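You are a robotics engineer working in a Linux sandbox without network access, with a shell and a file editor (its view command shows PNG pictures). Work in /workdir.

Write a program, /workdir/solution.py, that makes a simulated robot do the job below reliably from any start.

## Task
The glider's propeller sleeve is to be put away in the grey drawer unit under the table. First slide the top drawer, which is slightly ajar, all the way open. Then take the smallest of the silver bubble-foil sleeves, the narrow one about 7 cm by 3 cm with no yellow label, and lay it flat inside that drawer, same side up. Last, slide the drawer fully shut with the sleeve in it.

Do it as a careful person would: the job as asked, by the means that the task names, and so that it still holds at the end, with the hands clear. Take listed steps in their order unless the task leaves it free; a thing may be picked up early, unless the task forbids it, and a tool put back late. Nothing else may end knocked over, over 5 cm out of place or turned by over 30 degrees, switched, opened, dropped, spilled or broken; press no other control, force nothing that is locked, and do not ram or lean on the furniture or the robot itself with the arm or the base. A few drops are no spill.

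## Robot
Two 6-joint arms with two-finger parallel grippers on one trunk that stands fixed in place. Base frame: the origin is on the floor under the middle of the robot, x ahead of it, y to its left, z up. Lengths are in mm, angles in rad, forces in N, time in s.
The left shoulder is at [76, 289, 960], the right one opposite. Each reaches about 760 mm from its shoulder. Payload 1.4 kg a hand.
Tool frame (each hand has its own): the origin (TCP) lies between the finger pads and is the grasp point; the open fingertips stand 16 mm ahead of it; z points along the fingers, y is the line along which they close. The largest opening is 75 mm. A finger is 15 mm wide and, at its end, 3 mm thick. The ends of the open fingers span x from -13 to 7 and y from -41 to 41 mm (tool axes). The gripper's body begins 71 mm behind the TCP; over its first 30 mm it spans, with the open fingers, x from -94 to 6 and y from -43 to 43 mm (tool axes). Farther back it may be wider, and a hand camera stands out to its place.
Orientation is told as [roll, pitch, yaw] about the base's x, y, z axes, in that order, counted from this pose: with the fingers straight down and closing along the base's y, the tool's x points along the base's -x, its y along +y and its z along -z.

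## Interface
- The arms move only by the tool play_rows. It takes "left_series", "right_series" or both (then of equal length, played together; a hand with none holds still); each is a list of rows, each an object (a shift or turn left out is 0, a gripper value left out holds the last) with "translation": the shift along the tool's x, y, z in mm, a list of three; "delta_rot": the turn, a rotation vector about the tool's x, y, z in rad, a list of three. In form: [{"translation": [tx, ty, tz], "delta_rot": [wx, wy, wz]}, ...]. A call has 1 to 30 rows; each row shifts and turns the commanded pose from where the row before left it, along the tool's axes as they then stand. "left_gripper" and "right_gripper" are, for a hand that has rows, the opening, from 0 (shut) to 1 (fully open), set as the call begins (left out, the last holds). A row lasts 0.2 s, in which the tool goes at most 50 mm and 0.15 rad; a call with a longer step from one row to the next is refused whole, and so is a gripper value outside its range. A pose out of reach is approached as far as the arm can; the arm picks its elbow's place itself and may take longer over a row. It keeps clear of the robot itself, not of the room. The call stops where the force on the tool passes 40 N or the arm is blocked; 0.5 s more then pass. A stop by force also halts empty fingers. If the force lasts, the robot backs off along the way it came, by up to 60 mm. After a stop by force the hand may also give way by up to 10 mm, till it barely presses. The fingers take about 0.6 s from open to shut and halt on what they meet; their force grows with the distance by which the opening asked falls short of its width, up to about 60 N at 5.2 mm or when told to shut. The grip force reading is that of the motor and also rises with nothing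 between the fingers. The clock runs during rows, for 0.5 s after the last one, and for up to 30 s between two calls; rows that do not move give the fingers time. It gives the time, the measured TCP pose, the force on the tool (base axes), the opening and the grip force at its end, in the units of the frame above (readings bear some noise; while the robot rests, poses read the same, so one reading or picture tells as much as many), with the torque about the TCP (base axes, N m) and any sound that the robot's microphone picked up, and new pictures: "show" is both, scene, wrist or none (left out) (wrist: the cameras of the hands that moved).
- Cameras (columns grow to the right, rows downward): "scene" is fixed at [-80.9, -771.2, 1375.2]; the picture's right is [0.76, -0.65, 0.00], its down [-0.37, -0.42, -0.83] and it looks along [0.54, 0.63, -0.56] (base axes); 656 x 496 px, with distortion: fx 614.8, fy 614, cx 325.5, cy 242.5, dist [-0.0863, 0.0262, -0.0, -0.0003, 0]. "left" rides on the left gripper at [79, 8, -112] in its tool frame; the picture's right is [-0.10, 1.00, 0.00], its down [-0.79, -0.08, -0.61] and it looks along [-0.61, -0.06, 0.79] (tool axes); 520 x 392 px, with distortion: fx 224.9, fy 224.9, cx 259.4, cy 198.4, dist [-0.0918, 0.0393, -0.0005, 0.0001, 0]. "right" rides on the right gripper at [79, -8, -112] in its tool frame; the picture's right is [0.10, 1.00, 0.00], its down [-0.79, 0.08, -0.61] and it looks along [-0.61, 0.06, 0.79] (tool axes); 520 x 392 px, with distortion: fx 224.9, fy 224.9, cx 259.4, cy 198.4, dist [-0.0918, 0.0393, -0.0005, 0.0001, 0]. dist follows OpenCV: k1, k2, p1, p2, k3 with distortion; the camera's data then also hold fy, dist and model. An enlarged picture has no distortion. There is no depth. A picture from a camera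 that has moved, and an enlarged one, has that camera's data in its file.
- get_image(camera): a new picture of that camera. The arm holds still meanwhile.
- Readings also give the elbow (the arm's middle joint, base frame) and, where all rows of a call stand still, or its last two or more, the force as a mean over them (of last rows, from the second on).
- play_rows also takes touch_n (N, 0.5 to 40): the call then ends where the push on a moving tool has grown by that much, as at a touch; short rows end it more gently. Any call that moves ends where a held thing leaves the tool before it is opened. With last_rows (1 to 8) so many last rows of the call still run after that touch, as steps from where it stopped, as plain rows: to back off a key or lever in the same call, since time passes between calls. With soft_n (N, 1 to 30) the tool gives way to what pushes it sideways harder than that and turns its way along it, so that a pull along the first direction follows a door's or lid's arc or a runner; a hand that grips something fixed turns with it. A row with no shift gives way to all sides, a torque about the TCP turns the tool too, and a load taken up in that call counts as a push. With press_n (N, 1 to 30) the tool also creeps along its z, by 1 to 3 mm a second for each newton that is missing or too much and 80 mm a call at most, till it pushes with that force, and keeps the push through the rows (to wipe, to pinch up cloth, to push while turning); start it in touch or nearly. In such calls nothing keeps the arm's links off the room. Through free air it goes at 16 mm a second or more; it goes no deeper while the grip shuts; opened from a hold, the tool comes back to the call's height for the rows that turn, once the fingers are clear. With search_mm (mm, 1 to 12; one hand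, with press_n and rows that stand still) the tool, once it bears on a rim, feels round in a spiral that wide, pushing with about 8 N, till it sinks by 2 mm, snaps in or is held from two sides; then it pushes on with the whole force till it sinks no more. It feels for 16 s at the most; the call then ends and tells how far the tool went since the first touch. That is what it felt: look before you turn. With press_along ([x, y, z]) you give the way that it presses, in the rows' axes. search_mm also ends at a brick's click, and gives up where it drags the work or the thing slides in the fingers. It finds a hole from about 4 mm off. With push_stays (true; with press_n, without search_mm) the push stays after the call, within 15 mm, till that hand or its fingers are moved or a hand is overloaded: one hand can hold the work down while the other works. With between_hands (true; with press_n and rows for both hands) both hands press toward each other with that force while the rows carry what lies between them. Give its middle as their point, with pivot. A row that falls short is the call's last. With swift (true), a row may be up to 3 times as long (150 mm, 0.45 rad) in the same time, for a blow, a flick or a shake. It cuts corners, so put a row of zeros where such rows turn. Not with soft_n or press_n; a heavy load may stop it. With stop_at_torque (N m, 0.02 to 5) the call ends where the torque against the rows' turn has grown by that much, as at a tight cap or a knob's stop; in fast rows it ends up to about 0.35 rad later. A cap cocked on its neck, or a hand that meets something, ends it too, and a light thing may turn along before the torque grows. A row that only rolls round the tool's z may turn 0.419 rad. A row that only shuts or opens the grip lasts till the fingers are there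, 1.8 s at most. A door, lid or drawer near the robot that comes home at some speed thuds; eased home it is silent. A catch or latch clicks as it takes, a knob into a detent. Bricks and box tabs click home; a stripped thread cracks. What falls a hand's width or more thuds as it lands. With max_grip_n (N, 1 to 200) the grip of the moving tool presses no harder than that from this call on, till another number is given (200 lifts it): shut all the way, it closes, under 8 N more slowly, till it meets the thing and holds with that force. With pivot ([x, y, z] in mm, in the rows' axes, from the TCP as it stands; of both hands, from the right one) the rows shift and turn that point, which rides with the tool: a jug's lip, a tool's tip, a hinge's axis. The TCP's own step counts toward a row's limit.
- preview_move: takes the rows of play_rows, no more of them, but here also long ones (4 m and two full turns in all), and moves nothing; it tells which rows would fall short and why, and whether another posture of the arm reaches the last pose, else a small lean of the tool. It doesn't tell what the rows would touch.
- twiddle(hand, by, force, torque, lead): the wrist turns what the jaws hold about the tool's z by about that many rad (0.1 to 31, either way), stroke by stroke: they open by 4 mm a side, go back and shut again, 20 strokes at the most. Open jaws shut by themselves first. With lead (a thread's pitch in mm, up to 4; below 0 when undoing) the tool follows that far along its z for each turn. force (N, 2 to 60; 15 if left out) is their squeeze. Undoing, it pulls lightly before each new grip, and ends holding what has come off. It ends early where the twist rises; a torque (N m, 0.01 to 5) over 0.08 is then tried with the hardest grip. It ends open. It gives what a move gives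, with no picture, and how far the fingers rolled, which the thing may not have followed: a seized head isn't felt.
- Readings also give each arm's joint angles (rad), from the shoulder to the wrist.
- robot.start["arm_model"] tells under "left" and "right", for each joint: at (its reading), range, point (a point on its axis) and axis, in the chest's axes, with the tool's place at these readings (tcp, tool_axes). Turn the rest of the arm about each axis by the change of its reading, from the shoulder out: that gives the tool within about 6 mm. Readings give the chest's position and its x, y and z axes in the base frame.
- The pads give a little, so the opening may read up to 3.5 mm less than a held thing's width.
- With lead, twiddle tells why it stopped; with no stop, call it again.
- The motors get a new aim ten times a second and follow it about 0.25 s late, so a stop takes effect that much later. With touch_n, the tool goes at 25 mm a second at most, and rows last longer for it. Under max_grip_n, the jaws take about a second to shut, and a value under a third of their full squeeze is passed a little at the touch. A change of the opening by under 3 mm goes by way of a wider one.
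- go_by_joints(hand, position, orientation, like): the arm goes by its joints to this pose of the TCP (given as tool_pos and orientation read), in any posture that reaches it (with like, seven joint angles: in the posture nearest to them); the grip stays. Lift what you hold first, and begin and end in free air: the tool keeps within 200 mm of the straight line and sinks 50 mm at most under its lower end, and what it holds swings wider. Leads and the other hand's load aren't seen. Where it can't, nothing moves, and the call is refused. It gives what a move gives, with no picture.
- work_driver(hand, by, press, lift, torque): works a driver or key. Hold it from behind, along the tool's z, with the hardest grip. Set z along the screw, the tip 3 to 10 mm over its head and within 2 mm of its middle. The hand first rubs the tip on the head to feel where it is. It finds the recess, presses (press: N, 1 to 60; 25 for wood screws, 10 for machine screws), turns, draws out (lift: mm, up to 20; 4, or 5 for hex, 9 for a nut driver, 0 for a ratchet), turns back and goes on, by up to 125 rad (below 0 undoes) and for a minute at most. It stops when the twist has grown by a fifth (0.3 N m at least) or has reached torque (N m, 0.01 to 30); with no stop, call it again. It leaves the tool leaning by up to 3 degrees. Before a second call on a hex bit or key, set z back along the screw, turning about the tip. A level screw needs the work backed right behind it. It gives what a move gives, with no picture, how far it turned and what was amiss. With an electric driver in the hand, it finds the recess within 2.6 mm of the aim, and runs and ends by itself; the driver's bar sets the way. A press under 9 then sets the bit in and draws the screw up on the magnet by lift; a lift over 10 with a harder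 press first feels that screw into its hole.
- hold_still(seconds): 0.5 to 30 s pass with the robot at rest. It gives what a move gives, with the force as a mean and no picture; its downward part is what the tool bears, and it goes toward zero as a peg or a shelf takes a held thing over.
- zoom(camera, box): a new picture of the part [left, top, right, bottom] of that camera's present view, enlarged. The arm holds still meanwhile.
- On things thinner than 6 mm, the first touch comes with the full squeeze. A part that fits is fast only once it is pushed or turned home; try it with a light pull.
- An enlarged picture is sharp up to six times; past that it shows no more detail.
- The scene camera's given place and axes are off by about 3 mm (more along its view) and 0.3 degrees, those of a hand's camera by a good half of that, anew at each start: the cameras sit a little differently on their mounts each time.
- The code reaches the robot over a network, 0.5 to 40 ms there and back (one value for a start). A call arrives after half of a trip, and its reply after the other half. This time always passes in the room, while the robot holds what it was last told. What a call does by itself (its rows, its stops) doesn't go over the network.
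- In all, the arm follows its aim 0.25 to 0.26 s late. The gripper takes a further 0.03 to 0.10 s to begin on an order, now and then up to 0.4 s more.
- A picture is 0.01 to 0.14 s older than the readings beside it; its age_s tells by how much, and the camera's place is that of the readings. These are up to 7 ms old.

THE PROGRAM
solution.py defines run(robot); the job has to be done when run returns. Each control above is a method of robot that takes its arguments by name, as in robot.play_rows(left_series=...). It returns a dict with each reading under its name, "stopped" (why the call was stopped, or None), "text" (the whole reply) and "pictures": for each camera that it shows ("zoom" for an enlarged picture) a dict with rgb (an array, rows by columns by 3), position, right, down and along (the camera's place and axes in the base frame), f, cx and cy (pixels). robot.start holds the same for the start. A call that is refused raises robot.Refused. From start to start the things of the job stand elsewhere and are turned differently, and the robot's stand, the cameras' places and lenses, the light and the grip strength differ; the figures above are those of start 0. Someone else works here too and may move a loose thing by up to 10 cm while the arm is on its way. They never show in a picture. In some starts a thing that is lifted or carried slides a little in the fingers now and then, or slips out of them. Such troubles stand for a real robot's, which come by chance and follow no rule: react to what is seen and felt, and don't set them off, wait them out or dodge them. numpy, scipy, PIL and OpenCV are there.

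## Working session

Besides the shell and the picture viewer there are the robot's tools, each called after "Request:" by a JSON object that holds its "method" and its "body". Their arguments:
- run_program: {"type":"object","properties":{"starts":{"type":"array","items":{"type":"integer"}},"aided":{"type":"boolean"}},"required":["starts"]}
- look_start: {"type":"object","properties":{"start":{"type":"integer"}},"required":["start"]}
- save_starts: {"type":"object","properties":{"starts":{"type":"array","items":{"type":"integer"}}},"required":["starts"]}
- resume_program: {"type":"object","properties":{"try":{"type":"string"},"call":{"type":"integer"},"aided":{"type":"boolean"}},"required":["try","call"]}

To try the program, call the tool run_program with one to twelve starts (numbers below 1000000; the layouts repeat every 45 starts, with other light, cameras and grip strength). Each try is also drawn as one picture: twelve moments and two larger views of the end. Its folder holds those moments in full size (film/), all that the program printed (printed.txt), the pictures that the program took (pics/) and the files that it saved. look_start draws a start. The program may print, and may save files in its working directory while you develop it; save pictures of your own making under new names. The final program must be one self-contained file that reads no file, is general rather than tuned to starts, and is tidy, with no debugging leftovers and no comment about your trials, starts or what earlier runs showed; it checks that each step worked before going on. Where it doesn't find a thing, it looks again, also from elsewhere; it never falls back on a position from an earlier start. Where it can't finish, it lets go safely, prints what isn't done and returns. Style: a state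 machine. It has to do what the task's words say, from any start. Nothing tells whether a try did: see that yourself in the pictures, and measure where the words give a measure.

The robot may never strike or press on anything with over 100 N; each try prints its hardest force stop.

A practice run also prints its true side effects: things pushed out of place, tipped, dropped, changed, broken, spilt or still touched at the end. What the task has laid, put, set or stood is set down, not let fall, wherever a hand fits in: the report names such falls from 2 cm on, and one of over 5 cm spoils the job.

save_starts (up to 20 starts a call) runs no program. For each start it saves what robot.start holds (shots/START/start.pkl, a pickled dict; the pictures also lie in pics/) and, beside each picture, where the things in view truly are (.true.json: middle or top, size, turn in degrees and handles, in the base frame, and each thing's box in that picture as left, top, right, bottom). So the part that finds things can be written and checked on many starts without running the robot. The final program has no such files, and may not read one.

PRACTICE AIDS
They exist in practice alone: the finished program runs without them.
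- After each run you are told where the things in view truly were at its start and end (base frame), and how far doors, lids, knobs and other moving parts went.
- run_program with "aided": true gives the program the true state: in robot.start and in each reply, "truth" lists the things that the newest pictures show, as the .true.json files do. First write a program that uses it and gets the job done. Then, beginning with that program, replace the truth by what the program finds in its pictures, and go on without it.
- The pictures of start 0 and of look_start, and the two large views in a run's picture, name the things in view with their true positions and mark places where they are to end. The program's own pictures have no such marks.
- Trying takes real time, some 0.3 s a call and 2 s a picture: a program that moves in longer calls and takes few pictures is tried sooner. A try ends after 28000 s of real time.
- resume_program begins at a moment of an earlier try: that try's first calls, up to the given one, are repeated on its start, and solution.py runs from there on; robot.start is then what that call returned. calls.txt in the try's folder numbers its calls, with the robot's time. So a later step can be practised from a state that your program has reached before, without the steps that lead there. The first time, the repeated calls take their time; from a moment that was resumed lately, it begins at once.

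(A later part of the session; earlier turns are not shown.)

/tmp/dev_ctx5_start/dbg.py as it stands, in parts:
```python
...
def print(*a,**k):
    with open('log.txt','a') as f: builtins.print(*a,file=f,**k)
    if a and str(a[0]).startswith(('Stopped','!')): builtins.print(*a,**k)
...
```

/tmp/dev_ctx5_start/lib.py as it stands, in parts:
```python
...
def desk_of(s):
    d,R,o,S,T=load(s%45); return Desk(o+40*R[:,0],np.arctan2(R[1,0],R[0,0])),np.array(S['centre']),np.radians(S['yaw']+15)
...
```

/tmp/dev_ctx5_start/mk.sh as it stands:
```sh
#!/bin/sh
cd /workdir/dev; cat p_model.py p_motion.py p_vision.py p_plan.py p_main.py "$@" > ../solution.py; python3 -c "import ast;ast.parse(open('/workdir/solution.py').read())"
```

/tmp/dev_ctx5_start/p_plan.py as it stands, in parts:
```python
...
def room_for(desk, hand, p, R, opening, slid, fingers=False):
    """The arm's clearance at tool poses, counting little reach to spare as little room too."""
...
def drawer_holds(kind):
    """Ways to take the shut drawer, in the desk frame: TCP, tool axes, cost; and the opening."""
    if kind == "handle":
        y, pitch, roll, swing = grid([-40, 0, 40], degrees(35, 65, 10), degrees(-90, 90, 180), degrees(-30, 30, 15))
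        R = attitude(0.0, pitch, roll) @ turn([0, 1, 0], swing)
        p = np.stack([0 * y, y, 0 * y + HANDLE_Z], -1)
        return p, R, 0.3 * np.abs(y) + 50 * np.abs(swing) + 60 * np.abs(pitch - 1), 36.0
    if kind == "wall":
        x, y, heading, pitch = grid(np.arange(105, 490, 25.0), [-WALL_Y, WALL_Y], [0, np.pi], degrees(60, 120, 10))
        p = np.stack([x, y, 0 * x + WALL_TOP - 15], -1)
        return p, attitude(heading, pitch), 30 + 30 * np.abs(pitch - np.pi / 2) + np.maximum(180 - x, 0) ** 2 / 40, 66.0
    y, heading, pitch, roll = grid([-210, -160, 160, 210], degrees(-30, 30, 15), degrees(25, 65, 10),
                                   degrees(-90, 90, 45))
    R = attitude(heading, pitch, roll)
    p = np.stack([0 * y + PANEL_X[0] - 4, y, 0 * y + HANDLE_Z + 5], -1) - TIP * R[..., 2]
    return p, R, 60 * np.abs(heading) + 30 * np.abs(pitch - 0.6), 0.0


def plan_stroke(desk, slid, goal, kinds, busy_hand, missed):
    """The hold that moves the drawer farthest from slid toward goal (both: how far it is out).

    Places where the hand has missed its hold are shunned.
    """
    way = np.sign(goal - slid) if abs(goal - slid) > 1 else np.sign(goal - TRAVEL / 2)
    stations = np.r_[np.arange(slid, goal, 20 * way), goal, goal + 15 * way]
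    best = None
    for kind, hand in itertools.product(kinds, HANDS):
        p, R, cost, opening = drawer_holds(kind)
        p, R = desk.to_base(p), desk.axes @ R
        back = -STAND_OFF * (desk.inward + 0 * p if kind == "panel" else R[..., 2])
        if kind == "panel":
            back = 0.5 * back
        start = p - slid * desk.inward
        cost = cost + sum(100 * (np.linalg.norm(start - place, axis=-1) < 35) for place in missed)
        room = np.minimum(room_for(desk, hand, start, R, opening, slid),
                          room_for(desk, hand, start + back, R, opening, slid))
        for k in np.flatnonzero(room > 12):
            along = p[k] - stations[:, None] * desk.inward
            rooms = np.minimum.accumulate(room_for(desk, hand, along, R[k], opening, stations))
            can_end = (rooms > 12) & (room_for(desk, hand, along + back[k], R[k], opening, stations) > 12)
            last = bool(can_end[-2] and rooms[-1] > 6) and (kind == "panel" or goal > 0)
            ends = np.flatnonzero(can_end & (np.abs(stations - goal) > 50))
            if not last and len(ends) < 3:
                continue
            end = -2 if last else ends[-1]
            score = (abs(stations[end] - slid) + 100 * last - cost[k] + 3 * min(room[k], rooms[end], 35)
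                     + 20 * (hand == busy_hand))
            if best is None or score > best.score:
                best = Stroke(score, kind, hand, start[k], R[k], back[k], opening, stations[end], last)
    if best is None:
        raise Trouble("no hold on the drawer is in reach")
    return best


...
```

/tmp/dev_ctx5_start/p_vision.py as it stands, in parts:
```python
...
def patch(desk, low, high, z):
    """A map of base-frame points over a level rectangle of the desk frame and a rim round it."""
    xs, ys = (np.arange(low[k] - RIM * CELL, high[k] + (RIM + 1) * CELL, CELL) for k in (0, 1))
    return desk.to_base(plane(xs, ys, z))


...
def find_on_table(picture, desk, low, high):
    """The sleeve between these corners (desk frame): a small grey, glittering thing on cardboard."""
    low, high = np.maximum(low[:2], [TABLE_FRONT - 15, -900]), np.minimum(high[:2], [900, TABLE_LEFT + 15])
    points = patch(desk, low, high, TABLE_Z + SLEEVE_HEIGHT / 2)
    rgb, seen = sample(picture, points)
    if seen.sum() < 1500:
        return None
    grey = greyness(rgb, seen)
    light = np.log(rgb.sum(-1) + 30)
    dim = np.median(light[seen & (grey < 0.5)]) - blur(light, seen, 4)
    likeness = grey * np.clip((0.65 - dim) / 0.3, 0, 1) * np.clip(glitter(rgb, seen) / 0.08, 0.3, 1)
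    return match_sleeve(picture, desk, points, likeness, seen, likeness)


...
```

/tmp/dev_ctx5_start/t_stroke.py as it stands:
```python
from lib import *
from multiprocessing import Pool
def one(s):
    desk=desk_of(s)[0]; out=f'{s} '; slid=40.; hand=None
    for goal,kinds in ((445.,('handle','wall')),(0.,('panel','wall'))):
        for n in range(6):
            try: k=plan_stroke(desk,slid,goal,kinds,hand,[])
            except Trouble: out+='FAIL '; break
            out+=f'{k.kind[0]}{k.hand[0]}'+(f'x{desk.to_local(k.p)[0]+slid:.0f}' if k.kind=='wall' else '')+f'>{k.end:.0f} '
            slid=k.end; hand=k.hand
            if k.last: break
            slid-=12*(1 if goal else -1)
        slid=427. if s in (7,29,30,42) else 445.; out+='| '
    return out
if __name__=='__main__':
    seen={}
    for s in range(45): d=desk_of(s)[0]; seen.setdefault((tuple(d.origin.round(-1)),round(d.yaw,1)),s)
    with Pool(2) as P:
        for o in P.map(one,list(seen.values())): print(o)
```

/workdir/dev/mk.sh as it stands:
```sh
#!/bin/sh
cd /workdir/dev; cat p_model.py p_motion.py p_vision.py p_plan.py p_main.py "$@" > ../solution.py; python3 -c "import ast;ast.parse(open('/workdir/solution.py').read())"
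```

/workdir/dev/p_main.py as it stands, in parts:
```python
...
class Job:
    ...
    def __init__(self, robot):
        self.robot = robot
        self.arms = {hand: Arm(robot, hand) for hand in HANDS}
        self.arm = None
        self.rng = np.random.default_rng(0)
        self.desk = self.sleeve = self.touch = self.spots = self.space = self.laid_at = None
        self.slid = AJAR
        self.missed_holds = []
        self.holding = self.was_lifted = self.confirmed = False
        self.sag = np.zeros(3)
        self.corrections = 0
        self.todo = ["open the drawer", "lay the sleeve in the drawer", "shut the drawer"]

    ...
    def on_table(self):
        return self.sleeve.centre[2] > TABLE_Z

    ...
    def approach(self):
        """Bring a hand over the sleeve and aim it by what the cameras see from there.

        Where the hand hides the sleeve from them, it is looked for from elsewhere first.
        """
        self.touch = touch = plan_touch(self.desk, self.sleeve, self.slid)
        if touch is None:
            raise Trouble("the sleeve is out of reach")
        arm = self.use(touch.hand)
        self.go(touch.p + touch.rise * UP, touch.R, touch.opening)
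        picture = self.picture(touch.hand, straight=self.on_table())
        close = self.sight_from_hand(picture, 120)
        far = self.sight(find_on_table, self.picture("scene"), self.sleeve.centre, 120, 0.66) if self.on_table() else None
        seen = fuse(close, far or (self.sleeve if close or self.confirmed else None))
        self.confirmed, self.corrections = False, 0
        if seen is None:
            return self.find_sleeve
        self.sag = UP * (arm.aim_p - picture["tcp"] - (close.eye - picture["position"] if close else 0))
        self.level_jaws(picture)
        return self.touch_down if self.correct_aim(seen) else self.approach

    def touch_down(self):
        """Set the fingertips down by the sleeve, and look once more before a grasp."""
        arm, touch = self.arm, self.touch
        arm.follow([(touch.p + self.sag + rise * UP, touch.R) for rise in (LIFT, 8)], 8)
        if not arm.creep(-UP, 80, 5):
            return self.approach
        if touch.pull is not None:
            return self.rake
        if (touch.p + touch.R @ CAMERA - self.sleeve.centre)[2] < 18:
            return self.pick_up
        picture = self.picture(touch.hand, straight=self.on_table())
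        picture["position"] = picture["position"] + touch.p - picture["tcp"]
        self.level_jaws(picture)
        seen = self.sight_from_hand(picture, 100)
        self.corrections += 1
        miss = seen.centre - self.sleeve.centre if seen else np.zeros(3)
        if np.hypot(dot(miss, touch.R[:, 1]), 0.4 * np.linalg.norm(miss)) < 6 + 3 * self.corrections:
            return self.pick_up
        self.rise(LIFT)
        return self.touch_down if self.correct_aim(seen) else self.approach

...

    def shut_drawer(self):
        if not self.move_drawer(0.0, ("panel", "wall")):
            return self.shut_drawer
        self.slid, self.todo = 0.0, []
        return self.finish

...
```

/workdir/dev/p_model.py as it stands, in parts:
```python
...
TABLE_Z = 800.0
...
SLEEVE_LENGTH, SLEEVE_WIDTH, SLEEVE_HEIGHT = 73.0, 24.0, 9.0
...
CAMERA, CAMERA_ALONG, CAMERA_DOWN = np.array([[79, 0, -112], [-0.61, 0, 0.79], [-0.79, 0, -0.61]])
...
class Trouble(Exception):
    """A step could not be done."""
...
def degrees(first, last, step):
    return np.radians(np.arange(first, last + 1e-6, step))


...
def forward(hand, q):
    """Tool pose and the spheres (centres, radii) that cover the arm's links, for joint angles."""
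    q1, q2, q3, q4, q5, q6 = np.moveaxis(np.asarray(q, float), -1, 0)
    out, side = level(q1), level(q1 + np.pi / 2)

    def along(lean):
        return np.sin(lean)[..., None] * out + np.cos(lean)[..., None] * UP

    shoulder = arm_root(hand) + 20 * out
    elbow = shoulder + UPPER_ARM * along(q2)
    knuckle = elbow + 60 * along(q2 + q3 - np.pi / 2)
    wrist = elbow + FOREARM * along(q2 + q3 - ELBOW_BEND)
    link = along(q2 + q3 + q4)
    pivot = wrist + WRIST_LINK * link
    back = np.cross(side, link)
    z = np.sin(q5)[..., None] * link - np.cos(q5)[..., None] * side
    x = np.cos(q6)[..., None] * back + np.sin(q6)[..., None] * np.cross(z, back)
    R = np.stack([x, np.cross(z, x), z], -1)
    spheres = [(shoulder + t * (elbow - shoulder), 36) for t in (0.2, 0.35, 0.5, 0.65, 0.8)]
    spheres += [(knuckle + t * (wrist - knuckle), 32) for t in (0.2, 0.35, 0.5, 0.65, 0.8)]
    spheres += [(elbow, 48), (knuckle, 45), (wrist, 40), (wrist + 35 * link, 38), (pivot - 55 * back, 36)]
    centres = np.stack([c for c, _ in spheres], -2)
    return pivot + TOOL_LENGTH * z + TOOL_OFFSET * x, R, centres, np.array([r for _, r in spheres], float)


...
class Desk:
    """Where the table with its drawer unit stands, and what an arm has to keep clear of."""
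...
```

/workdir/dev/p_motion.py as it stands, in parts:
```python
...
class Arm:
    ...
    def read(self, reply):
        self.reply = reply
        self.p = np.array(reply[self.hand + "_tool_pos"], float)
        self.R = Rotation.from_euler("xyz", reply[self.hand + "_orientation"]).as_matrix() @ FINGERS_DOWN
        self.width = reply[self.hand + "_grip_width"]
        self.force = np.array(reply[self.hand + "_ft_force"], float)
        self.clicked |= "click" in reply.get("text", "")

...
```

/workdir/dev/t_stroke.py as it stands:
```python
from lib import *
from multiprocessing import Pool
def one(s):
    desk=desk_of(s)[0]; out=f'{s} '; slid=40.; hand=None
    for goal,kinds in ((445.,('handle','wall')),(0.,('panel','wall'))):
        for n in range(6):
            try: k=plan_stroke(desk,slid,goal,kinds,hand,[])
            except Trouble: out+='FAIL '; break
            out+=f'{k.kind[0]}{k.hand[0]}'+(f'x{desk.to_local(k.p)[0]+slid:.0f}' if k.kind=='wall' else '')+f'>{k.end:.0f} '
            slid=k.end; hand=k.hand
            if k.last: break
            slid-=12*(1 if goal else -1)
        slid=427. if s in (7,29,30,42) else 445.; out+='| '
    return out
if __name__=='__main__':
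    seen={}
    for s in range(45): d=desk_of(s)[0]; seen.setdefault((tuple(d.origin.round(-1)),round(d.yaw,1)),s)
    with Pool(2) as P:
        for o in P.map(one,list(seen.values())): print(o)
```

View /tmp/a.png

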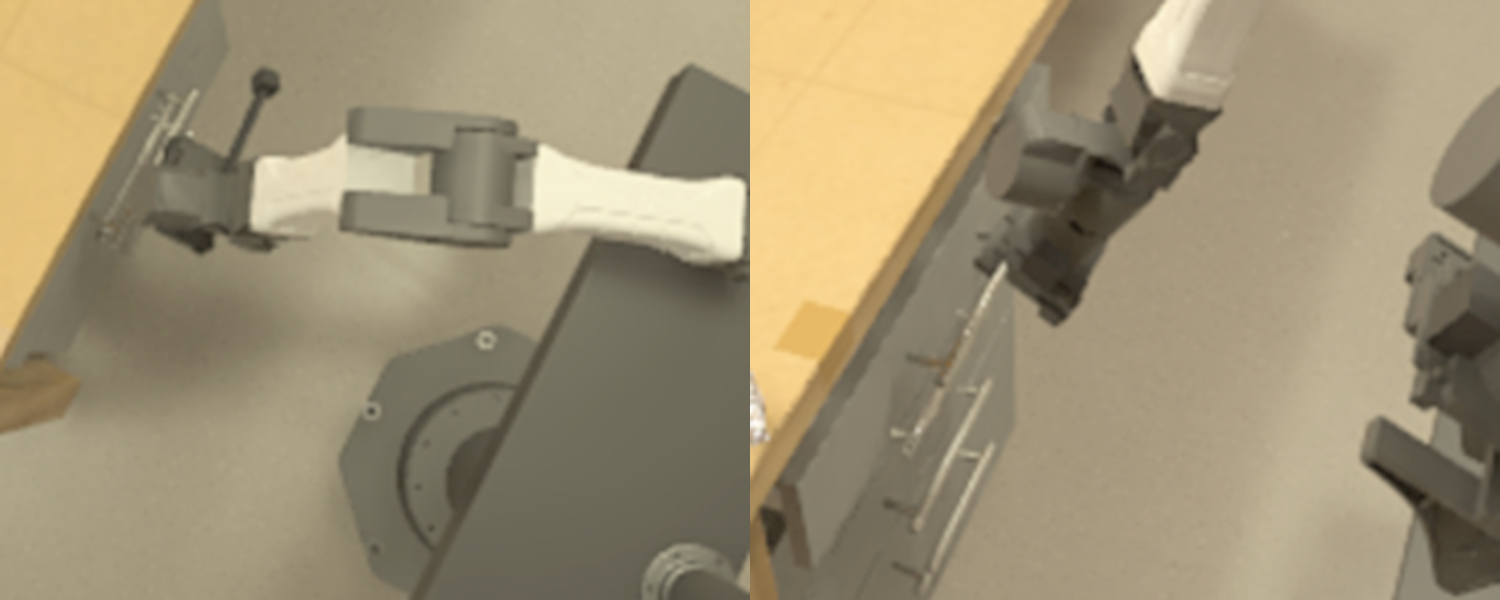

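```bash
cd /workdir/dev && cat t_plan.py && python3 t_stroke.py > /tmp/s_old.txt; sed -i 's/(pivot - 55 \* back, 36)/(pivot - 55 * back, 56)/' p_model.py && python3 t_stroke.py > /tmp/s_new.txt; paste -d'\n' /tmp/s_old.txt /tmp/s_new.txt | uniq
```

```text
from lib import *
import time,sys
from multiprocessing import Pool
pr=lambda R:f'p{np.degrees(np.arcsin(-R[2,2])):.0f} r{np.degrees(np.arctan2(R[2,1],-R[2,0])):.0f}'
def one(s):
    desk,c,ax=desk_of(s); sl=Sighting(1,c,ax,None); t0=time.time(); out=f'{s} '
    slid=427 if s in (7,29,30,42) else 445
    x,y=grid(np.arange(120,330,21.),[130,150,170]); spots=desk.to_base(np.stack([x-slid,y,0*x+FLOOR_Z],-1))
    for n in range(4):
        g=plan_touch(desk,sl,slid)
        if g is None: return out+'NONE'
        if g.pull is None: break
        out+=f'rake {g.hand[0]} {pr(g.R)} beyond {np.linalg.norm((g.p+16*g.R[:,2]-sl.centre)[:2]):.0f} pull {(g.pull@desk.axes)[:2].round()} | '
        sl=sl._replace(centre=sl.centre+g.pull-8*unit(g.pull))
    else: return out+'LOOP'
    out+=f'grasp {g.hand[0]} {pr(g.R)} skew {np.degrees(wrap(heading_of(g.R[:,2])-ax,np.pi)):.0f} rise {g.rise:.0f} '
    w=plan_carry(desk,g,sl,spots,0*x+70,slid,11)
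    out+=' NO CARRY' if w is None else f'lay {(desk.to_local(w[-1][0])+[slid,0,0])[:2].round()} {pr(w[-1][1])}'
    return out+f' {time.time()-t0:.1f}s'
if __name__=='__main__':
  with Pool(2) as P:
    for o in P.map(one,[0,1,2,4,5,6,8,11,15,17,20,21,26,28,32,33,35,36,37,39,41,43]): print(o)
0 hr>260 wrx130>445 | wrx130>225 pl>0 | 
0 hr>220 hr>308 wrx155>445 | wrx130>245 pr>57 pl>0 | 
1 hr>300 wlx130>445 | pl>65 pr>0 | 
2 hr>300 wrx155>445 | pr>65 pr>0 | 
2 hr>260 wrx130>445 | pr>65 pr>0 | 
3 hl>445 | pl>85 pl>0 | 
5 hr>220 hl>268 wlx130>376 wlx180>445 | wlx230>325 pr>217 pr>69 pl>0 | 
5 hr>180 hl>268 wlx130>376 wlx205>445 | wlx230>345 wlx155>257 pr>109 pl>0 | 
6 hr>340 wlx130>445 | pl>85 pr>0 | 
7 hr>445 | pr>67 pr>0 | 
10 hl>380 wlx255>445 | pr>145 pl>0 | 
13 hl>260 wlx130>445 | wlx130>225 pr>0 | 
13 hl>220 hl>308 wlx155>445 | wlx130>245 pl>57 pr>0 | 
14 hl>445 | pr>145 pl>0 | 
14 hl>380 hr>445 | pr>145 pl>0 | 
17 hl>445 | pl>65 pr>0 | 
19 hl>360 wrx130>445 | pr>105 pl>0 | 
25 hl>360 wlx255>445 | pr>105 pl>0 | 
25 hl>360 hr>445 | pr>105 pl>0 | 
26 hr>200 hr>248 wrx155>445 | pr>65 pr>0 | 
26 hr>160 hr>248 wrx130>376 wrx180>445 | pr>65 pr>0 | 
31 hr>260 wrx130>445 | wrx130>225 pl>0 | 
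31 hr>220 hr>308 wrx155>445 | wrx130>245 pr>77 pl>0 | 
32 hr>160 hr>208 wrx105>336 wrx230>445 | pr>285 wrx155>237 pr>69 pr>0 | 
32 hr>120 hr>208 wrx105>336 wrx230>445 | pr>285 wrx130>237 pr>69 pr>0 | 
44 hr>445 | pr>65 pl>0 | 
```

```bash
cd /workdir/dev && python3 t_plan.py; cat > t_dead.py <<'E'
from lib import *
from multiprocessing import Pool
def one(s):
    d0=desk_of(s)[0]; rng=np.random.default_rng(s); out=[]
    for rep in range(3):
        desk=Desk(d0.origin[:2]+rng.normal(size=2)*7,d0.yaw+rng.normal()*0.008)
        for goal,kinds in ((445.,('handle','wall')),(0.,('panel','wall'))):
            slid=40. if goal else (427. if s in (7,29,30,42) else 445.); hand=None; tr=''
            for n in range(9):
                try: k=plan_stroke(desk,slid,goal,kinds,hand,[])
                except Trouble: out.append(f'FAIL {desk.origin.round()} {tr} at {slid:.0f}'); break
                tr+=f'{k.kind[0]}{k.hand[0]}>{k.end:.0f} '
                slid=k.end; hand=k.hand
                if k.last: break
                slid-=rng.uniform(3,32)*(1 if goal else -1)
            else: out.append('LOOP '+tr)
            if n>=4: out.append('long '+tr)
    return s,out
if __name__=='__main__':
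    seen={}
    for s in range(45): d=desk_of(s)[0]; seen.setdefault((tuple(d.origin.round(-1)),round(d.yaw,1)),s)
    with Pool(2) as P:
        for o in P.map(one,list(seen.values())): print(o)
E
time python3 t_dead.py
```

```text
0 grasp l p54 r0 skew 0 rise 62 lay [305. 149.] p54 r0 0.4s
1 rake r p40 r-90 beyond 30 pull [ -28. -104.] | grasp r p46 r0 skew -0 rise 62 lay [305. 129.] p48 r0 0.5s
2 rake l p34 r90 beyond 28 pull [-37.  10.] | rake l p28 r0 beyond 33 pull [-38.   0.] | grasp l p22 r0 skew -30 rise 87 lay [286. 130.] p48 r0 0.4s
4 rake l p28 r-75 beyond 31 pull [  -0. -168.] | grasp r p46 r0 skew 12 rise 62 lay [305. 168.] p48 r0 0.4s
5 grasp l p46 r0 skew 6 rise 62 lay [305. 131.] p48 r0 0.5s
6 grasp r p14 r0 skew 18 rise 84 lay [304. 163.] p48 r0 0.4s
8 rake l p40 r-90 beyond 35 pull [-56.  15.] | grasp l p46 r0 skew 24 rise 62 lay [305. 131.] p48 r0 0.9s
11 grasp r p46 r0 skew 0 rise 62 lay [289. 166.] p48 r0 0.4s
15 rake l p34 r-90 beyond 35 pull [-68. -39.] | grasp l p46 r0 skew 12 rise 62 lay [276. 132.] p48 r0 0.4s
17 rake l p28 r-75 beyond 51 pull [  -0. -168.] | grasp r p54 r0 skew 0 rise 62 lay [247. 125.] p48 r0 0.3s
20 grasp l p14 r0 skew -36 rise 84 lay [303. 166.] p48 r0 0.5s
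21 rake l p40 r-90 beyond 29 pull [-68.   0.] | grasp l p46 r0 skew 18 rise 62 lay [305. 130.] p48 r0 0.9s
26 rake l p40 r90 beyond 31 pull [-83.  83.] | grasp l p50 r0 skew 0 rise 62 lay [284. 149.] p50 r0 1.0s
28 grasp l p46 r0 skew -12 rise 62 lay [305. 149.] p48 r0 0.3s
32 grasp l p46 r0 skew 6 rise 62 lay [305. 131.] p48 r0 0.4s
33 rake l p40 r90 beyond 34 pull [-74. 128.] | grasp l p58 r0 skew 0 rise 62 lay [305. 150.] p58 r0 1.1s
35 rake r p34 r-90 beyond 37 pull [ 76. -76.] | rake r p34 r90 beyond 48 pull [-83. -83.] | grasp r p58 r0 skew 0 rise 62 lay [308. 146.] p58 r0 0.8s
36 rake l p40 r75 beyond 29 pull [-94.  54.] | grasp l p50 r0 skew -12 rise 62 lay [305. 167.] p50 r0 0.7s
37 grasp l p46 r0 skew 0 rise 62 lay [297. 132.] p48 r0 0.4s
39 grasp l p46 r0 skew 0 rise 62 lay [297. 133.] p48 r0 0.4s
41 grasp l p46 r0 skew 36 rise 62 lay [305. 131.] p48 r0 0.4s
43 grasp l p46 r0 skew 0 rise 62 lay [305. 148.] p48 r0 0.3s
(0, [])
(1, [])
(2, [])
(3, [])
(5, [])
(6, [])
(7, [])
(10, [])
(13, [])
(14, [])
(17, [])
(19, [])
(25, [])
(26, [])
(31, [])
(32, ['FAIL [ 548. -135.    0.] hr>120 hr>208 hl>225  at 194', 'long pr>305 wr>236 pr>119 pr>66 pr>0 ', 'long hr>120 hr>211 wr>336 wr>357 wr>445 ', 'FAIL [ 537. -148.    0.] hr>120 hr>191  at 188'])
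(44, [])
real	0m40.485s
user	1m15.037s
sys	0m0.521s
```

```bash
cd /workdir/dev && python3 - <<'E'
def sub(f,a,b,n=1):
    s=open(f).read(); assert s.count(a)>=1,(f,a); open(f,'w').write(s.replace(a,b,n))
sub('p_plan.py','def plan_stroke(desk, slid, goal, kinds, busy_hand, missed):','def plan_stroke(desk, slid, goal, kinds, busy_hand, missed, margin=12):')
sub('p_plan.py','''    Places where the hand has missed its hold are shunned.
''','''    Places where the hand has missed its hold are shunned. The arm keeps margin mm clear where it can.
''')
sub('p_plan.py','np.flatnonzero(room > 12):\n            along','np.flatnonzero(room > margin):\n            along')
sub('p_plan.py','''            can_end = (rooms > 12) & (room_for(desk, hand, along + back[k], R[k], opening, stations) > 12)
            last = bool(can_end[-2] and rooms[-1] > 6)''','''            can_end = (rooms > margin) & (room_for(desk, hand, along + back[k], R[k], opening, stations) > margin)
            last = bool(can_end[-2] and rooms[-1] > margin - 6)''')
sub('p_plan.py','''    if best is None:
        raise Trouble("no hold on the drawer is in reach")
    return best
''','''    if best is None and margin <= 0:
        raise Trouble("no hold on the drawer is in reach")
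    return best or plan_stroke(desk, slid, goal, kinds, busy_hand, missed, margin - 4)
''')
sub('p_plan.py','[0, np.pi], degrees(60, 120, 10))','[0, np.pi], degrees(50, 120, 10))')
E
sed -i 's/range(3):/range(6):/' t_dead.py; sed -i 's/if n>=4/if n>=5/' t_dead.py; time python3 t_dead.py | grep -v "\[\])"; python3 t_stroke.py
```

```text
(32, ['long hr>120 hr>208 hl>225 wr>334 wr>382 wr>445 ', 'long hr>120 hr>203 hl>213 wr>315 wr>341 wr>354 wr>445 '])
0 hr>220 hr>308 wrx155>445 | wrx130>245 pr>57 pl>0 | 
1 hr>300 wlx130>445 | pl>65 pr>0 | 
2 hr>260 wrx130>445 | pr>65 pr>0 | 
3 hl>445 | pl>85 pl>0 | 
5 hr>180 hl>268 wlx130>376 wlx205>445 | wlx230>345 wlx130>197 pl>69 pl>0 | 
6 hr>340 wlx130>445 | pl>85 pr>0 | 
7 hr>445 | pr>67 pr>0 | 
10 hl>380 wlx255>445 | pr>145 pl>0 | 
13 hl>220 hl>308 wlx155>445 | wlx130>245 pl>57 pr>0 | 
14 hl>380 hr>445 | pr>145 pl>0 | 
17 hl>445 | pl>65 pr>0 | 
19 hl>360 wrx130>445 | pr>105 pl>0 | 
25 hl>360 hr>445 | pr>105 pl>0 | 
26 hr>160 hr>248 wrx130>376 wrx180>445 | pr>65 pr>0 | 
31 hr>220 hr>308 wrx155>445 | wrx130>245 pr>77 pl>0 | 
32 hr>120 hr>208 wrx130>316 wrx155>344 wrx230>445 | pr>285 wrx130>197 pr>109 pr>0 | 
44 hr>445 | pr>65 pl>0 | 
real	1m23.065s
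user	2m36.950s
sys	0m0.946s
```

```bash
cd /workdir/dev && python3 - <<'E'
def sub(f,a,b,n=1):
    s=open(f).read(); assert s.count(a)>=1,(f,a); open(f,'w').write(s.replace(a,b,n))
sub('p_vision.py','''    points = patch(desk, low, high, TABLE_Z + SLEEVE_HEIGHT / 2)
''','''    if (high < low).any():
        return None
    points = patch(desk, low, high, TABLE_Z + SLEEVE_HEIGHT / 2)
''')
sub('p_main.py','''        self.corrections = 0
        self.todo''','''        self.corrections = self.tries_in_drawer = 0
        self.todo''')
sub('p_main.py','''        if touch is None:
            raise Trouble("the sleeve is out of reach")
''','''        self.tries_in_drawer += not self.on_table()
        if not self.on_table() and (touch is None or self.tries_in_drawer > 4):
            return self.leave_fallen
        if touch is None:
            raise Trouble("the sleeve is out of reach")
''')
sub('p_main.py','''        if (touch.p + touch.R @ CAMERA - self.sleeve.centre)[2] < 18:
            return self.pick_up
        picture = self.picture(touch.hand, straight=self.on_table())
''','''        if not self.on_table() or (touch.p + touch.R @ CAMERA - self.sleeve.centre)[2] < 18:
            return self.pick_up
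        picture = self.picture(touch.hand, straight=True)
''')
sub('p_main.py','''    def shut_drawer(self):
''','''    def leave_fallen(self):
        """The sleeve has slipped into the drawer, where the hand can't take it again."""
        print("Not done: set the sleeve down by hand. It slipped into the drawer and stays where it fell.")
        self.todo.pop(0)
        return self.shut_drawer

    def shut_drawer(self):
''')
E
./mk.sh dbg.py aid.py
```

```text
(no output)
```

Request:
{"method": "run_program", "body": {"starts": [99,113,118,119,120,122,124,127,128,129,130,132], "aided": true}}

```text
start 99: the program ran to its end; ended at 200 s after 137 calls; force stops 0; side effects: none; picture: runs/028_start99/film.png
truly, at the start (base frame, mm): top table drawer unit drawer middle [787.0, -90.0, 588.0], slid to 40.0 (shut 0.0, open 445.0); padded propeller sleeve middle [607.0, 190.0, 804.0], turned -34.0 degrees
truly, at the end (base frame, mm): top table drawer unit drawer middle [827.0, -90.0, 588.0], slid to 0.0 (shut 0.0, open 445.0)
truly, parts that move: top table drawer unit drawer slides from 0 (shut) to 445 (open) mm: 40 at the start, 0 to 445 on the way, 0 at the end; second table drawer unit drawer slides from 0 (shut) to 445 (open) mm: 0 at the start, 0 to 0 on the way, 0 at the end; calibrate button slides from 0 (shut) to 2 (open) mm: -0 at the start, -0 to -0 on the way, -0 at the end; third table drawer unit drawer slides from 0 (shut) to 445 (open) mm: 0 at the start, 0 to 0 on the way, 0 at the end; throttle stick turns from -28 (shut) to 28 (open) degrees: -28 at the start, -28 to -28 on the way, -28 at the end; transmitter power switch slides from 0 (shut) to 12 (open) mm: 0 at the start, 0 to 0 on the way, 0 at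 the end; aileron stick turns from -28 (shut) to 28 (open) degrees: -0 at the start, -0 to -0 on the way, -0 at the end; rate switch turns from -18 (shut) to 18 (open) degrees: -18 at the start, -18 to -18 on the way, -18 at the end
! surv open4 insp find appr touc pick lay_ chec shut4 <click> fini

start 113: the program ran to its end; ended at 212 s after 145 calls; force stops 0; side effects: none; picture: runs/028_start113/film.png
truly, at the start (base frame, mm): top table drawer unit drawer middle [787.0, -90.0, 588.0], slid to 40.0 (shut 0.0, open 445.0); padded propeller sleeve middle [590.0, 228.0, 804.0], turned 120.0 degrees
truly, at the end (base frame, mm): top table drawer unit drawer middle [827.0, -90.0, 588.0], slid to 0.0 (shut 0.0, open 445.0); padded propeller sleeve middle [804.0, 13.0, 583.0], turned 118.0 degrees
truly, parts that move: top table drawer unit drawer slides from 0 (shut) to 445 (open) mm: 40 at the start, 0 to 445 on the way, 0 at the end; second table drawer unit drawer slides from 0 (shut) to 445 (open) mm: 0 at the start, 0 to 0 on the way, 0 at the end; third table drawer unit drawer slides from 0 (shut) to 445 (open) mm: 0 at the start, 0 to 0 on the way, 0 at the end; calibrate button slides from 0 (shut) to 2 (open) mm: -0 at the start, -0 to -0 on the way, -0 at the end; throttle stick turns from -28 (shut) to 28 (open) degrees: -28 at the start, -28 to -28 on the way, -28 at the end; transmitter power switch slides from 0 (shut) to 12 (open) mm: 0 at the start, 0 to 0 on the way, 0 at the end; aileron stick turns from -28 (shut) to 28 (open) degrees: -0 at the start, -0 to -0 on the way, -0 at the end; rate switch turns from -18 (shut) to 18 (open) degrees: -18 at the start, -18 to -18 on the way, -18 at the end
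! surv open4 insp find appr touc pick lay_ chec shut4 <click> fini

start 118: the program ran to its end; ended at 179 s after 111 calls; force stops 0; side effects: none; picture: runs/028_start118/film.png
truly, at the start (base frame, mm): top table drawer unit drawer middle [837.0, -140.0, 588.0], slid to 40.0 (shut 0.0, open 445.0); padded propeller sleeve middle [698.0, 178.0, 804.0], turned 4.0 degrees
truly, at the end (base frame, mm): top table drawer unit drawer middle [877.0, -140.0, 588.0], slid to 0.0 (shut 0.0, open 445.0); padded propeller sleeve middle [974.0, -2.0, 583.0], turned -2.0 degrees
truly, parts that move: top table drawer unit drawer slides from 0 (shut) to 445 (open) mm: 40 at the start, 0 to 445 on the way, 0 at the end; second table drawer unit drawer slides from 0 (shut) to 445 (open) mm: 0 at the start, 0 to 0 on the way, 0 at the end; third table drawer unit drawer slides from 0 (shut) to 445 (open) mm: 0 at the start, 0 to 0 on the way, 0 at the end; calibrate button slides from 0 (shut) to 2 (open) mm: -0 at the start, -0 to -0 on the way, -0 at the end; throttle stick turns from -28 (shut) to 28 (open) degrees: -28 at the start, -28 to -28 on the way, -28 at the end; transmitter power switch slides from 0 (shut) to 12 (open) mm: 0 at the start, 0 to 0 on the way, 0 at the end; aileron stick turns from -28 (shut) to 28 (open) degrees: -0 at the start, -0 to -0 on the way, -0 at the end; servo tester switch slides from 0 (shut) to 12 (open) mm: 0 at the start, 0 to 0 on the way, 0 at the end
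! surv open2 [short] open insp find appr touc pick lay_ chec shut2 <click> fini

start 119: the program ran to its end; ended at 135 s after 77 calls; force stops 0; side effects: none; picture: runs/028_start119/film.png
truly, at the start (base frame, mm): top table drawer unit drawer middle [691.0, 210.0, 588.0], slid to 40.0 (shut 0.0, open 445.0); padded propeller sleeve middle [389.0, 393.0, 804.0], turned 32.0 degrees; calibrate button middle [597.0, 413.0, 842.0], slid to -0.0 (shut 0.0, open 2.0); throttle stick middle [550.0, 523.0, 851.0], turned to -28.0 degrees (shut -28.0, open 28.0); radio transmitter middle [618.0, 520.0, 826.0], turned -45.0 degrees; transmitter power switch middle [591.0, 501.0, 849.0], slid to 0.0 (shut 0.0, open 12.0); aileron stick middle [628.0, 458.0, 854.0], turned to -0.0 degrees (shut -28.0, open 28.0); rate switch middle [570.0, 565.0, 855.0], turned to -18.0 degrees (shut -18.0, open 18.0); flap switch middle [664.0, 472.0, 855.0], turned to -18.0 degrees (shut -18.0, open 18.0)
truly, at the end (base frame, mm): top table drawer unit drawer middle [719.0, 239.0, 588.0], slid to 0.0 (shut 0.0, open 445.0); padded propeller sleeve middle [633.0, 380.0, 583.0], turned 32.0 degrees
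truly, parts that move: top table drawer unit drawer slides from 0 (shut) to 445 (open) mm: 40 at the start, 0 to 427.2 on the way, 0 at the end; calibrate button slides from 0 (shut) to 2 (open) mm: -0 at the start, -0 to -0 on the way, -0 at the end; throttle stick turns from -28 (shut) to 28 (open) degrees: -28 at the start, -28 to -28 on the way, -28 at the end; transmitter power switch slides from 0 (shut) to 12 (open) mm: 0 at the start, 0 to 0 on the way, 0 at the end; aileron stick turns from -28 (shut) to 28 (open) degrees: -0 at the start, -0 to -0 on the way, -0 at the end; rate switch turns from -18 (shut) to 18 (open) degrees: -18 at the start, -18 to -18 on the way, -18 at the end; flap switch turns from -18 (shut) to 18 (open) degrees: -18 at the start, -18 to -18 on the way, -18 at the end; second table drawer unit drawer slides from 0 (shut) to 445 (open) mm: 0 at the start, 0 to 0 on the way, 0 at the end
! surv open insp find appr touc pick lay_ chec shut2 <click> fini

start 120: the program ran to its end; ended at 139 s after 80 calls; force stops 0; side effects: none; picture: runs/028_start120/film.png
truly, at the start (base frame, mm): top table drawer unit drawer middle [691.0, 210.0, 588.0], slid to 40.0 (shut 0.0, open 445.0); padded propeller sleeve middle [450.0, 268.0, 804.0], turned 106.0 degrees; calibrate button middle [597.0, 413.0, 842.0], slid to -0.0 (shut 0.0, open 2.0); throttle stick middle [550.0, 523.0, 851.0], turned to -28.0 degrees (shut -28.0, open 28.0); radio transmitter middle [618.0, 520.0, 826.0], turned -45.0 degrees; aileron stick middle [628.0, 458.0, 854.0], turned to -0.0 degrees (shut -28.0, open 28.0); transmitter power switch middle [591.0, 501.0, 849.0], slid to 0.0 (shut 0.0, open 12.0); rate switch middle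 [570.0, 565.0, 855.0], turned to -18.0 degrees (shut -18.0, open 18.0); flap switch middle [664.0, 472.0, 855.0], turned to -18.0 degrees (shut -18.0, open 18.0)
truly, at the end (base frame, mm): top table drawer unit drawer middle [719.0, 239.0, 588.0], slid to 0.0 (shut 0.0, open 445.0); padded propeller sleeve middle [629.0, 379.0, 583.0], turned 105.0 degrees
truly, parts that move: top table drawer unit drawer slides from 0 (shut) to 445 (open) mm: 40 at the start, 0 to 427.2 on the way, 0 at the end; calibrate button slides from 0 (shut) to 2 (open) mm: -0 at the start, -0 to -0 on the way, -0 at the end; throttle stick turns from -28 (shut) to 28 (open) degrees: -28 at the start, -28 to -28 on the way, -28 at the end; aileron stick turns from -28 (shut) to 28 (open) degrees: -0 at the start, -0 to -0 on the way, -0 at the end; transmitter power switch slides from 0 (shut) to 12 (open) mm: 0 at the start, 0 to 0 on the way, 0 at the end; rate switch turns from -18 (shut) to 18 (open) degrees: -18 at the start, -18 to -18 on the way, -18 at the end; flap switch turns from -18 (shut) to 18 (open) degrees: -18 at the start, -18 to -18 on the way, -18 at the end; second table drawer unit drawer slides from 0 (shut) to 445 (open) mm: 0 at the start, 0 to 0 on the way, 0 at the end
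! surv open insp find appr touc pick lay_ chec shut2 <click> fini

start 122: the program ran to its end; ended at 222 s after 155 calls; force stops 0; side effects: none; picture: runs/028_start122/film.png
truly, at the start (base frame, mm): top table drawer unit drawer middle [737.0, -140.0, 588.0], slid to 40.0 (shut 0.0, open 445.0); padded propeller sleeve middle [661.0, 63.0, 804.0], turned 116.0 degrees
truly, at the end (base frame, mm): top table drawer unit drawer middle [777.0, -140.0, 588.0], slid to 0.0 (shut 0.0, open 445.0); padded propeller sleeve middle [836.0, -21.0, 583.0], turned 148.0 degrees; vice screw bar middle [30.0, 605.0, 896.0], turned to -0.0 degrees (shut 0.0, open 200.0); vice jaw middle [30.0, 680.0, 920.0], slid to -0.0 (shut 0.0, open 80.0)
truly, parts that move: top table drawer unit drawer slides from 0 (shut) to 445 (open) mm: 40 at the start, 0 to 445 on the way, 0 at the end; vice screw bar turns from 0 (shut) to 200 (open) degrees: -0 at the start, -0 to -0 on the way, -0 at the end; vice jaw slides from 0 (shut) to 80 (open) mm: -0 at the start, -0 to -0 on the way, -0 at the end; second table drawer unit drawer slides from 0 (shut) to 445 (open) mm: 0 at the start, 0 to 0 on the way, 0 at the end; third table drawer unit drawer slides from 0 (shut) to 445 (open) mm: 0 at the start, 0 to 0 on the way, 0 at the end; calibrate button slides from 0 (shut) to 2 (open) mm: -0 at the start, -0 to -0 on the way, -0 at the end; aileron stick turns from -28 (shut) to 28 (open) degrees: -0 at the start, -0 to -0 on the way, -0 at the end; transmitter power switch slides from 0 (shut) to 12 (open) mm: 0 at the start, 0 to 0 on the way, 0 at the end
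! surv open4 [short] open [short] open insp find appr touc pick lay_ chec shut2 <click> fini

start 124: the program ran to its end; ended at 172 s after 93 calls; force stops 0; side effects: none; picture: runs/028_start124/film.png
truly, at the start (base frame, mm): top table drawer unit drawer middle [726.0, 317.0, 588.0], slid to 40.0 (shut 0.0, open 445.0); padded propeller sleeve middle [388.0, 441.0, 804.0], turned -56.0 degrees
truly, at the end (base frame, mm): top table drawer unit drawer middle [755.0, 345.0, 588.0], slid to 0.0 (shut 0.0, open 445.0); padded propeller sleeve middle [696.0, 462.0, 583.0], turned -101.0 degrees
truly, parts that move: top table drawer unit drawer slides from 0 (shut) to 445 (open) mm: 40 at the start, 0 to 445 on the way, 0 at the end; second table drawer unit drawer slides from 0 (shut) to 445 (open) mm: 0 at the start, 0 to 0 on the way, 0 at the end; third table drawer unit drawer slides from 0 (shut) to 445 (open) mm: 0 at the start, 0 to 0 on the way, 0 at the end; calibrate button slides from 0 (shut) to 2 (open) mm: -0 at the start, -0 to -0 on the way, -0 at the end; throttle stick turns from -28 (shut) to 28 (open) degrees: -28 at the start, -28 to -28 on the way, -28 at the end; transmitter power switch slides from 0 (shut) to 12 (open) mm: 0 at the start, 0 to 0 on the way, 0 at the end; aileron stick turns from -28 (shut) to 28 (open) degrees: -0 at the start, -0 to -0 on the way, -0 at the end; servo tester switch slides from 0 (shut) to 12 (open) mm: 0 at the start, 0 to 0 on the way, 0 at the end
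! surv open2 insp find appr touc pick lay_ chec shut2 <click> fini

start 127: the program ran to its end; ended at 204 s after 130 calls; force stops 0; side effects: none; picture: runs/028_start127/film.png
truly, at the start (base frame, mm): top table drawer unit drawer middle [837.0, -40.0, 588.0], slid to 40.0 (shut 0.0, open 445.0); padded propeller sleeve middle [665.0, 17.0, 804.0], turned -40.0 degrees
truly, at the end (base frame, mm): top table drawer unit drawer middle [877.0, -40.0, 588.0], slid to 0.0 (shut 0.0, open 445.0); padded propeller sleeve middle [948.0, 72.0, 583.0], turned -47.0 degrees
truly, parts that move: top table drawer unit drawer slides from 0 (shut) to 445 (open) mm: 40 at the start, 0 to 445 on the way, 0 at the end; second table drawer unit drawer slides from 0 (shut) to 445 (open) mm: 0 at the start, 0 to 0 on the way, 0 at the end; third table drawer unit drawer slides from 0 (shut) to 445 (open) mm: 0 at the start, 0 to 0 on the way, 0 at the end; aileron stick turns from -28 (shut) to 28 (open) degrees: -0 at the start, -0 to -0 on the way, -0 at the end; servo tester knob turns from -70 (shut) to 70 (open) degrees: 0 at the start, 0 to 0 on the way, 0 at the end; transmitter power switch slides from 0 (shut) to 12 (open) mm: 0 at the start, 0 to 0 on the way, 0 at the end; throttle stick turns from -28 (shut) to 28 (open) degrees: -28 at the start, -28 to -28 on the way, -28 at the end; calibrate button slides from 0 (shut) to 2 (open) mm: -0 at the start, -0 to -0 on the way, -0 at the end
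! surv open3 insp find appr touc rake appr touc pick lay_ chec shut3 <click> fini

start 128: the program ran to its end; ended at 193 s after 121 calls; force stops 0; side effects: none; picture: runs/028_start128/film.png
truly, at the start (base frame, mm): top table drawer unit drawer middle [726.0, 387.0, 588.0], slid to 40.0 (shut 0.0, open 445.0); padded propeller sleeve middle [403.0, 581.0, 804.0], turned 121.0 degrees; calibrate button middle [632.0, 590.0, 842.0], slid to -0.0 (shut 0.0, open 2.0)
truly, at the end (base frame, mm): top table drawer unit drawer middle [755.0, 415.0, 588.0], slid to 0.0 (shut 0.0, open 445.0); padded propeller sleeve middle [688.0, 487.0, 583.0], turned 80.0 degrees
truly, parts that move: top table drawer unit drawer slides from 0 (shut) to 445 (open) mm: 40 at the start, 0 to 445 on the way, 0 at the end; calibrate button slides from 0 (shut) to 2 (open) mm: -0 at the start, -0 to -0 on the way, -0 at the end; second table drawer unit drawer slides from 0 (shut) to 445 (open) mm: 0 at the start, 0 to 0 on the way, 0 at the end; third table drawer unit drawer slides from 0 (shut) to 445 (open) mm: 0 at the start, 0 to 0 on the way, 0 at the end; throttle stick turns from -28 (shut) to 28 (open) degrees: -28 at the start, -28 to -28 on the way, -28 at the end; transmitter power switch slides from 0 (shut) to 12 (open) mm: 0 at the start, 0 to 0 on the way, 0 at the end; rate switch turns from -18 (shut) to 18 (open) degrees: -18 at the start, -18 to -18 on the way, -18 at the end; aileron stick turns from -28 (shut) to 28 (open) degrees: -0 at the start, -0 to -0 on the way, -0 at the end
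! surv open [short] open [short] open insp find appr touc pick lay_ chec shut2 [short] <click> fini

start 129: the program ran to its end; ended at 286 s after 213 calls; force stops 1, the hardest at 40 N; side effects: none; picture: runs/028_start129/film.png
truly, at the start (base frame, mm): top table drawer unit drawer middle [787.0, -90.0, 588.0], slid to 40.0 (shut 0.0, open 445.0); padded propeller sleeve middle [699.0, 144.0, 804.0], turned -43.0 degrees
truly, at the end (base frame, mm): top table drawer unit drawer middle [827.0, -90.0, 588.0], slid to 0.0 (shut 0.0, open 445.0); padded propeller sleeve middle [873.0, 22.0, 583.0], turned -25.0 degrees; vice screw bar middle [80.0, 655.0, 896.0], turned to -0.0 degrees (shut 0.0, open 200.0); vice jaw middle [80.0, 730.0, 920.0], slid to -0.0 (shut 0.0, open 80.0)
truly, parts that move: top table drawer unit drawer slides from 0 (shut) to 445 (open) mm: 40 at the start, 0 to 445 on the way, 0 at the end; vice screw bar turns from 0 (shut) to 200 (open) degrees: -0 at the start, -0 to -0 on the way, -0 at the end; vice jaw slides from 0 (shut) to 80 (open) mm: -0 at the start, -0 to -0 on the way, -0 at the end; second table drawer unit drawer slides from 0 (shut) to 445 (open) mm: 0 at the start, 0 to 0 on the way, 0 at the end; calibrate button slides from 0 (shut) to 2 (open) mm: -0 at the start, -0 to -0 on the way, -0 at the end; third table drawer unit drawer slides from 0 (shut) to 445 (open) mm: 0 at the start, 0 to 0 on the way, 0 at the end; aileron stick turns from -28 (shut) to 28 (open) degrees: -0 at the start, -0 to -0 on the way, -0 at the end; throttle stick turns from -28 (shut) to 28 (open) degrees: -28 at the start, -28 to -28 on the way, -28 at the end
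! surv open4 insp find appr touc appr2 touc [STOP the force on the] rake appr touc2 pick lay_ chec shut4 <click> fini

start 130: the program ran to its end; ended at 180 s after 112 calls; force stops 0; side effects: none; picture: runs/028_start130/film.png
truly, at the start (base frame, mm): top table drawer unit drawer middle [726.0, 387.0, 588.0], slid to 40.0 (shut 0.0, open 445.0); padded propeller sleeve middle [410.0, 557.0, 804.0], turned -115.0 degrees
truly, at the end (base frame, mm): top table drawer unit drawer middle [755.0, 415.0, 588.0], slid to 0.0 (shut 0.0, open 445.0); padded propeller sleeve middle [675.0, 528.0, 583.0], turned -114.0 degrees
truly, parts that move: top table drawer unit drawer slides from 0 (shut) to 445 (open) mm: 40 at the start, 0 to 445 on the way, 0 at the end; second table drawer unit drawer slides from 0 (shut) to 445 (open) mm: 0 at the start, 0 to 0 on the way, 0 at the end; third table drawer unit drawer slides from 0 (shut) to 445 (open) mm: 0 at the start, 0 to 0 on the way, 0 at the end; calibrate button slides from 0 (shut) to 2 (open) mm: -0 at the start, -0 to -0 on the way, -0 at the end; throttle stick turns from -28 (shut) to 28 (open) degrees: -28 at the start, -28 to -28 on the way, -28 at the end; transmitter power switch slides from 0 (shut) to 12 (open) mm: 0 at the start, 0 to 0 on the way, 0 at the end; aileron stick turns from -28 (shut) to 28 (open) degrees: -0 at the start, -0 to -0 on the way, -0 at the end; rate switch turns from -18 (shut) to 18 (open) degrees: -18 at the start, -18 to -18 on the way, -18 at the end
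! surv open2 [short] open insp find appr touc pick lay_ chec shut2 <click> fini

start 132: the program ran to its end; ended at 132 s after 74 calls; force stops 0; side effects: none; picture: runs/028_start132/film.png
truly, at the start (base frame, mm): top table drawer unit drawer middle [691.0, 210.0, 588.0], slid to 40.0 (shut 0.0, open 445.0); padded propeller sleeve middle [416.0, 396.0, 804.0], turned 65.0 degrees; calibrate button middle [597.0, 413.0, 842.0], slid to -0.0 (shut 0.0, open 2.0); throttle stick middle [551.0, 522.0, 851.0], turned to -28.0 degrees (shut -28.0, open 28.0); radio transmitter middle [618.0, 519.0, 826.0], turned -45.0 degrees; aileron stick middle [628.0, 458.0, 854.0], turned to -0.0 degrees (shut -28.0, open 28.0); transmitter power switch middle [591.0, 501.0, 849.0], slid to 0.0 (shut 0.0, open 12.0); flap switch middle [664.0, 472.0, 855.0], turned to -18.0 degrees (shut -18.0, open 18.0); rate switch middle [571.0, 565.0, 855.0], turned to -18.0 degrees (shut -18.0, open 18.0)
truly, at the end (base frame, mm): top table drawer unit drawer middle [719.0, 238.0, 588.0], slid to 0.0 (shut 0.0, open 445.0); padded propeller sleeve middle [640.0, 330.0, 583.0], turned 47.0 degrees
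truly, parts that move: top table drawer unit drawer slides from 0 (shut) to 445 (open) mm: 40 at the start, 0 to 427.2 on the way, 0 at the end; calibrate button slides from 0 (shut) to 2 (open) mm: -0 at the start, -0 to -0 on the way, -0 at the end; throttle stick turns from -28 (shut) to 28 (open) degrees: -28 at the start, -28 to -28 on the way, -28 at the end; aileron stick turns from -28 (shut) to 28 (open) degrees: -0 at the start, -0 to -0 on the way, -0 at the end; transmitter power switch slides from 0 (shut) to 12 (open) mm: 0 at the start, 0 to 0 on the way, 0 at the end; flap switch turns from -18 (shut) to 18 (open) degrees: -18 at the start, -18 to -18 on the way, -18 at the end; rate switch turns from -18 (shut) to 18 (open) degrees: -18 at the start, -18 to -18 on the way, -18 at the end; second table drawer unit drawer slides from 0 (shut) to 445 (open) mm: 0 at the start, 0 to 0 on the way, 0 at the end
! surv open insp find appr touc pick lay_ chec shut2 <click> fini [short]
```

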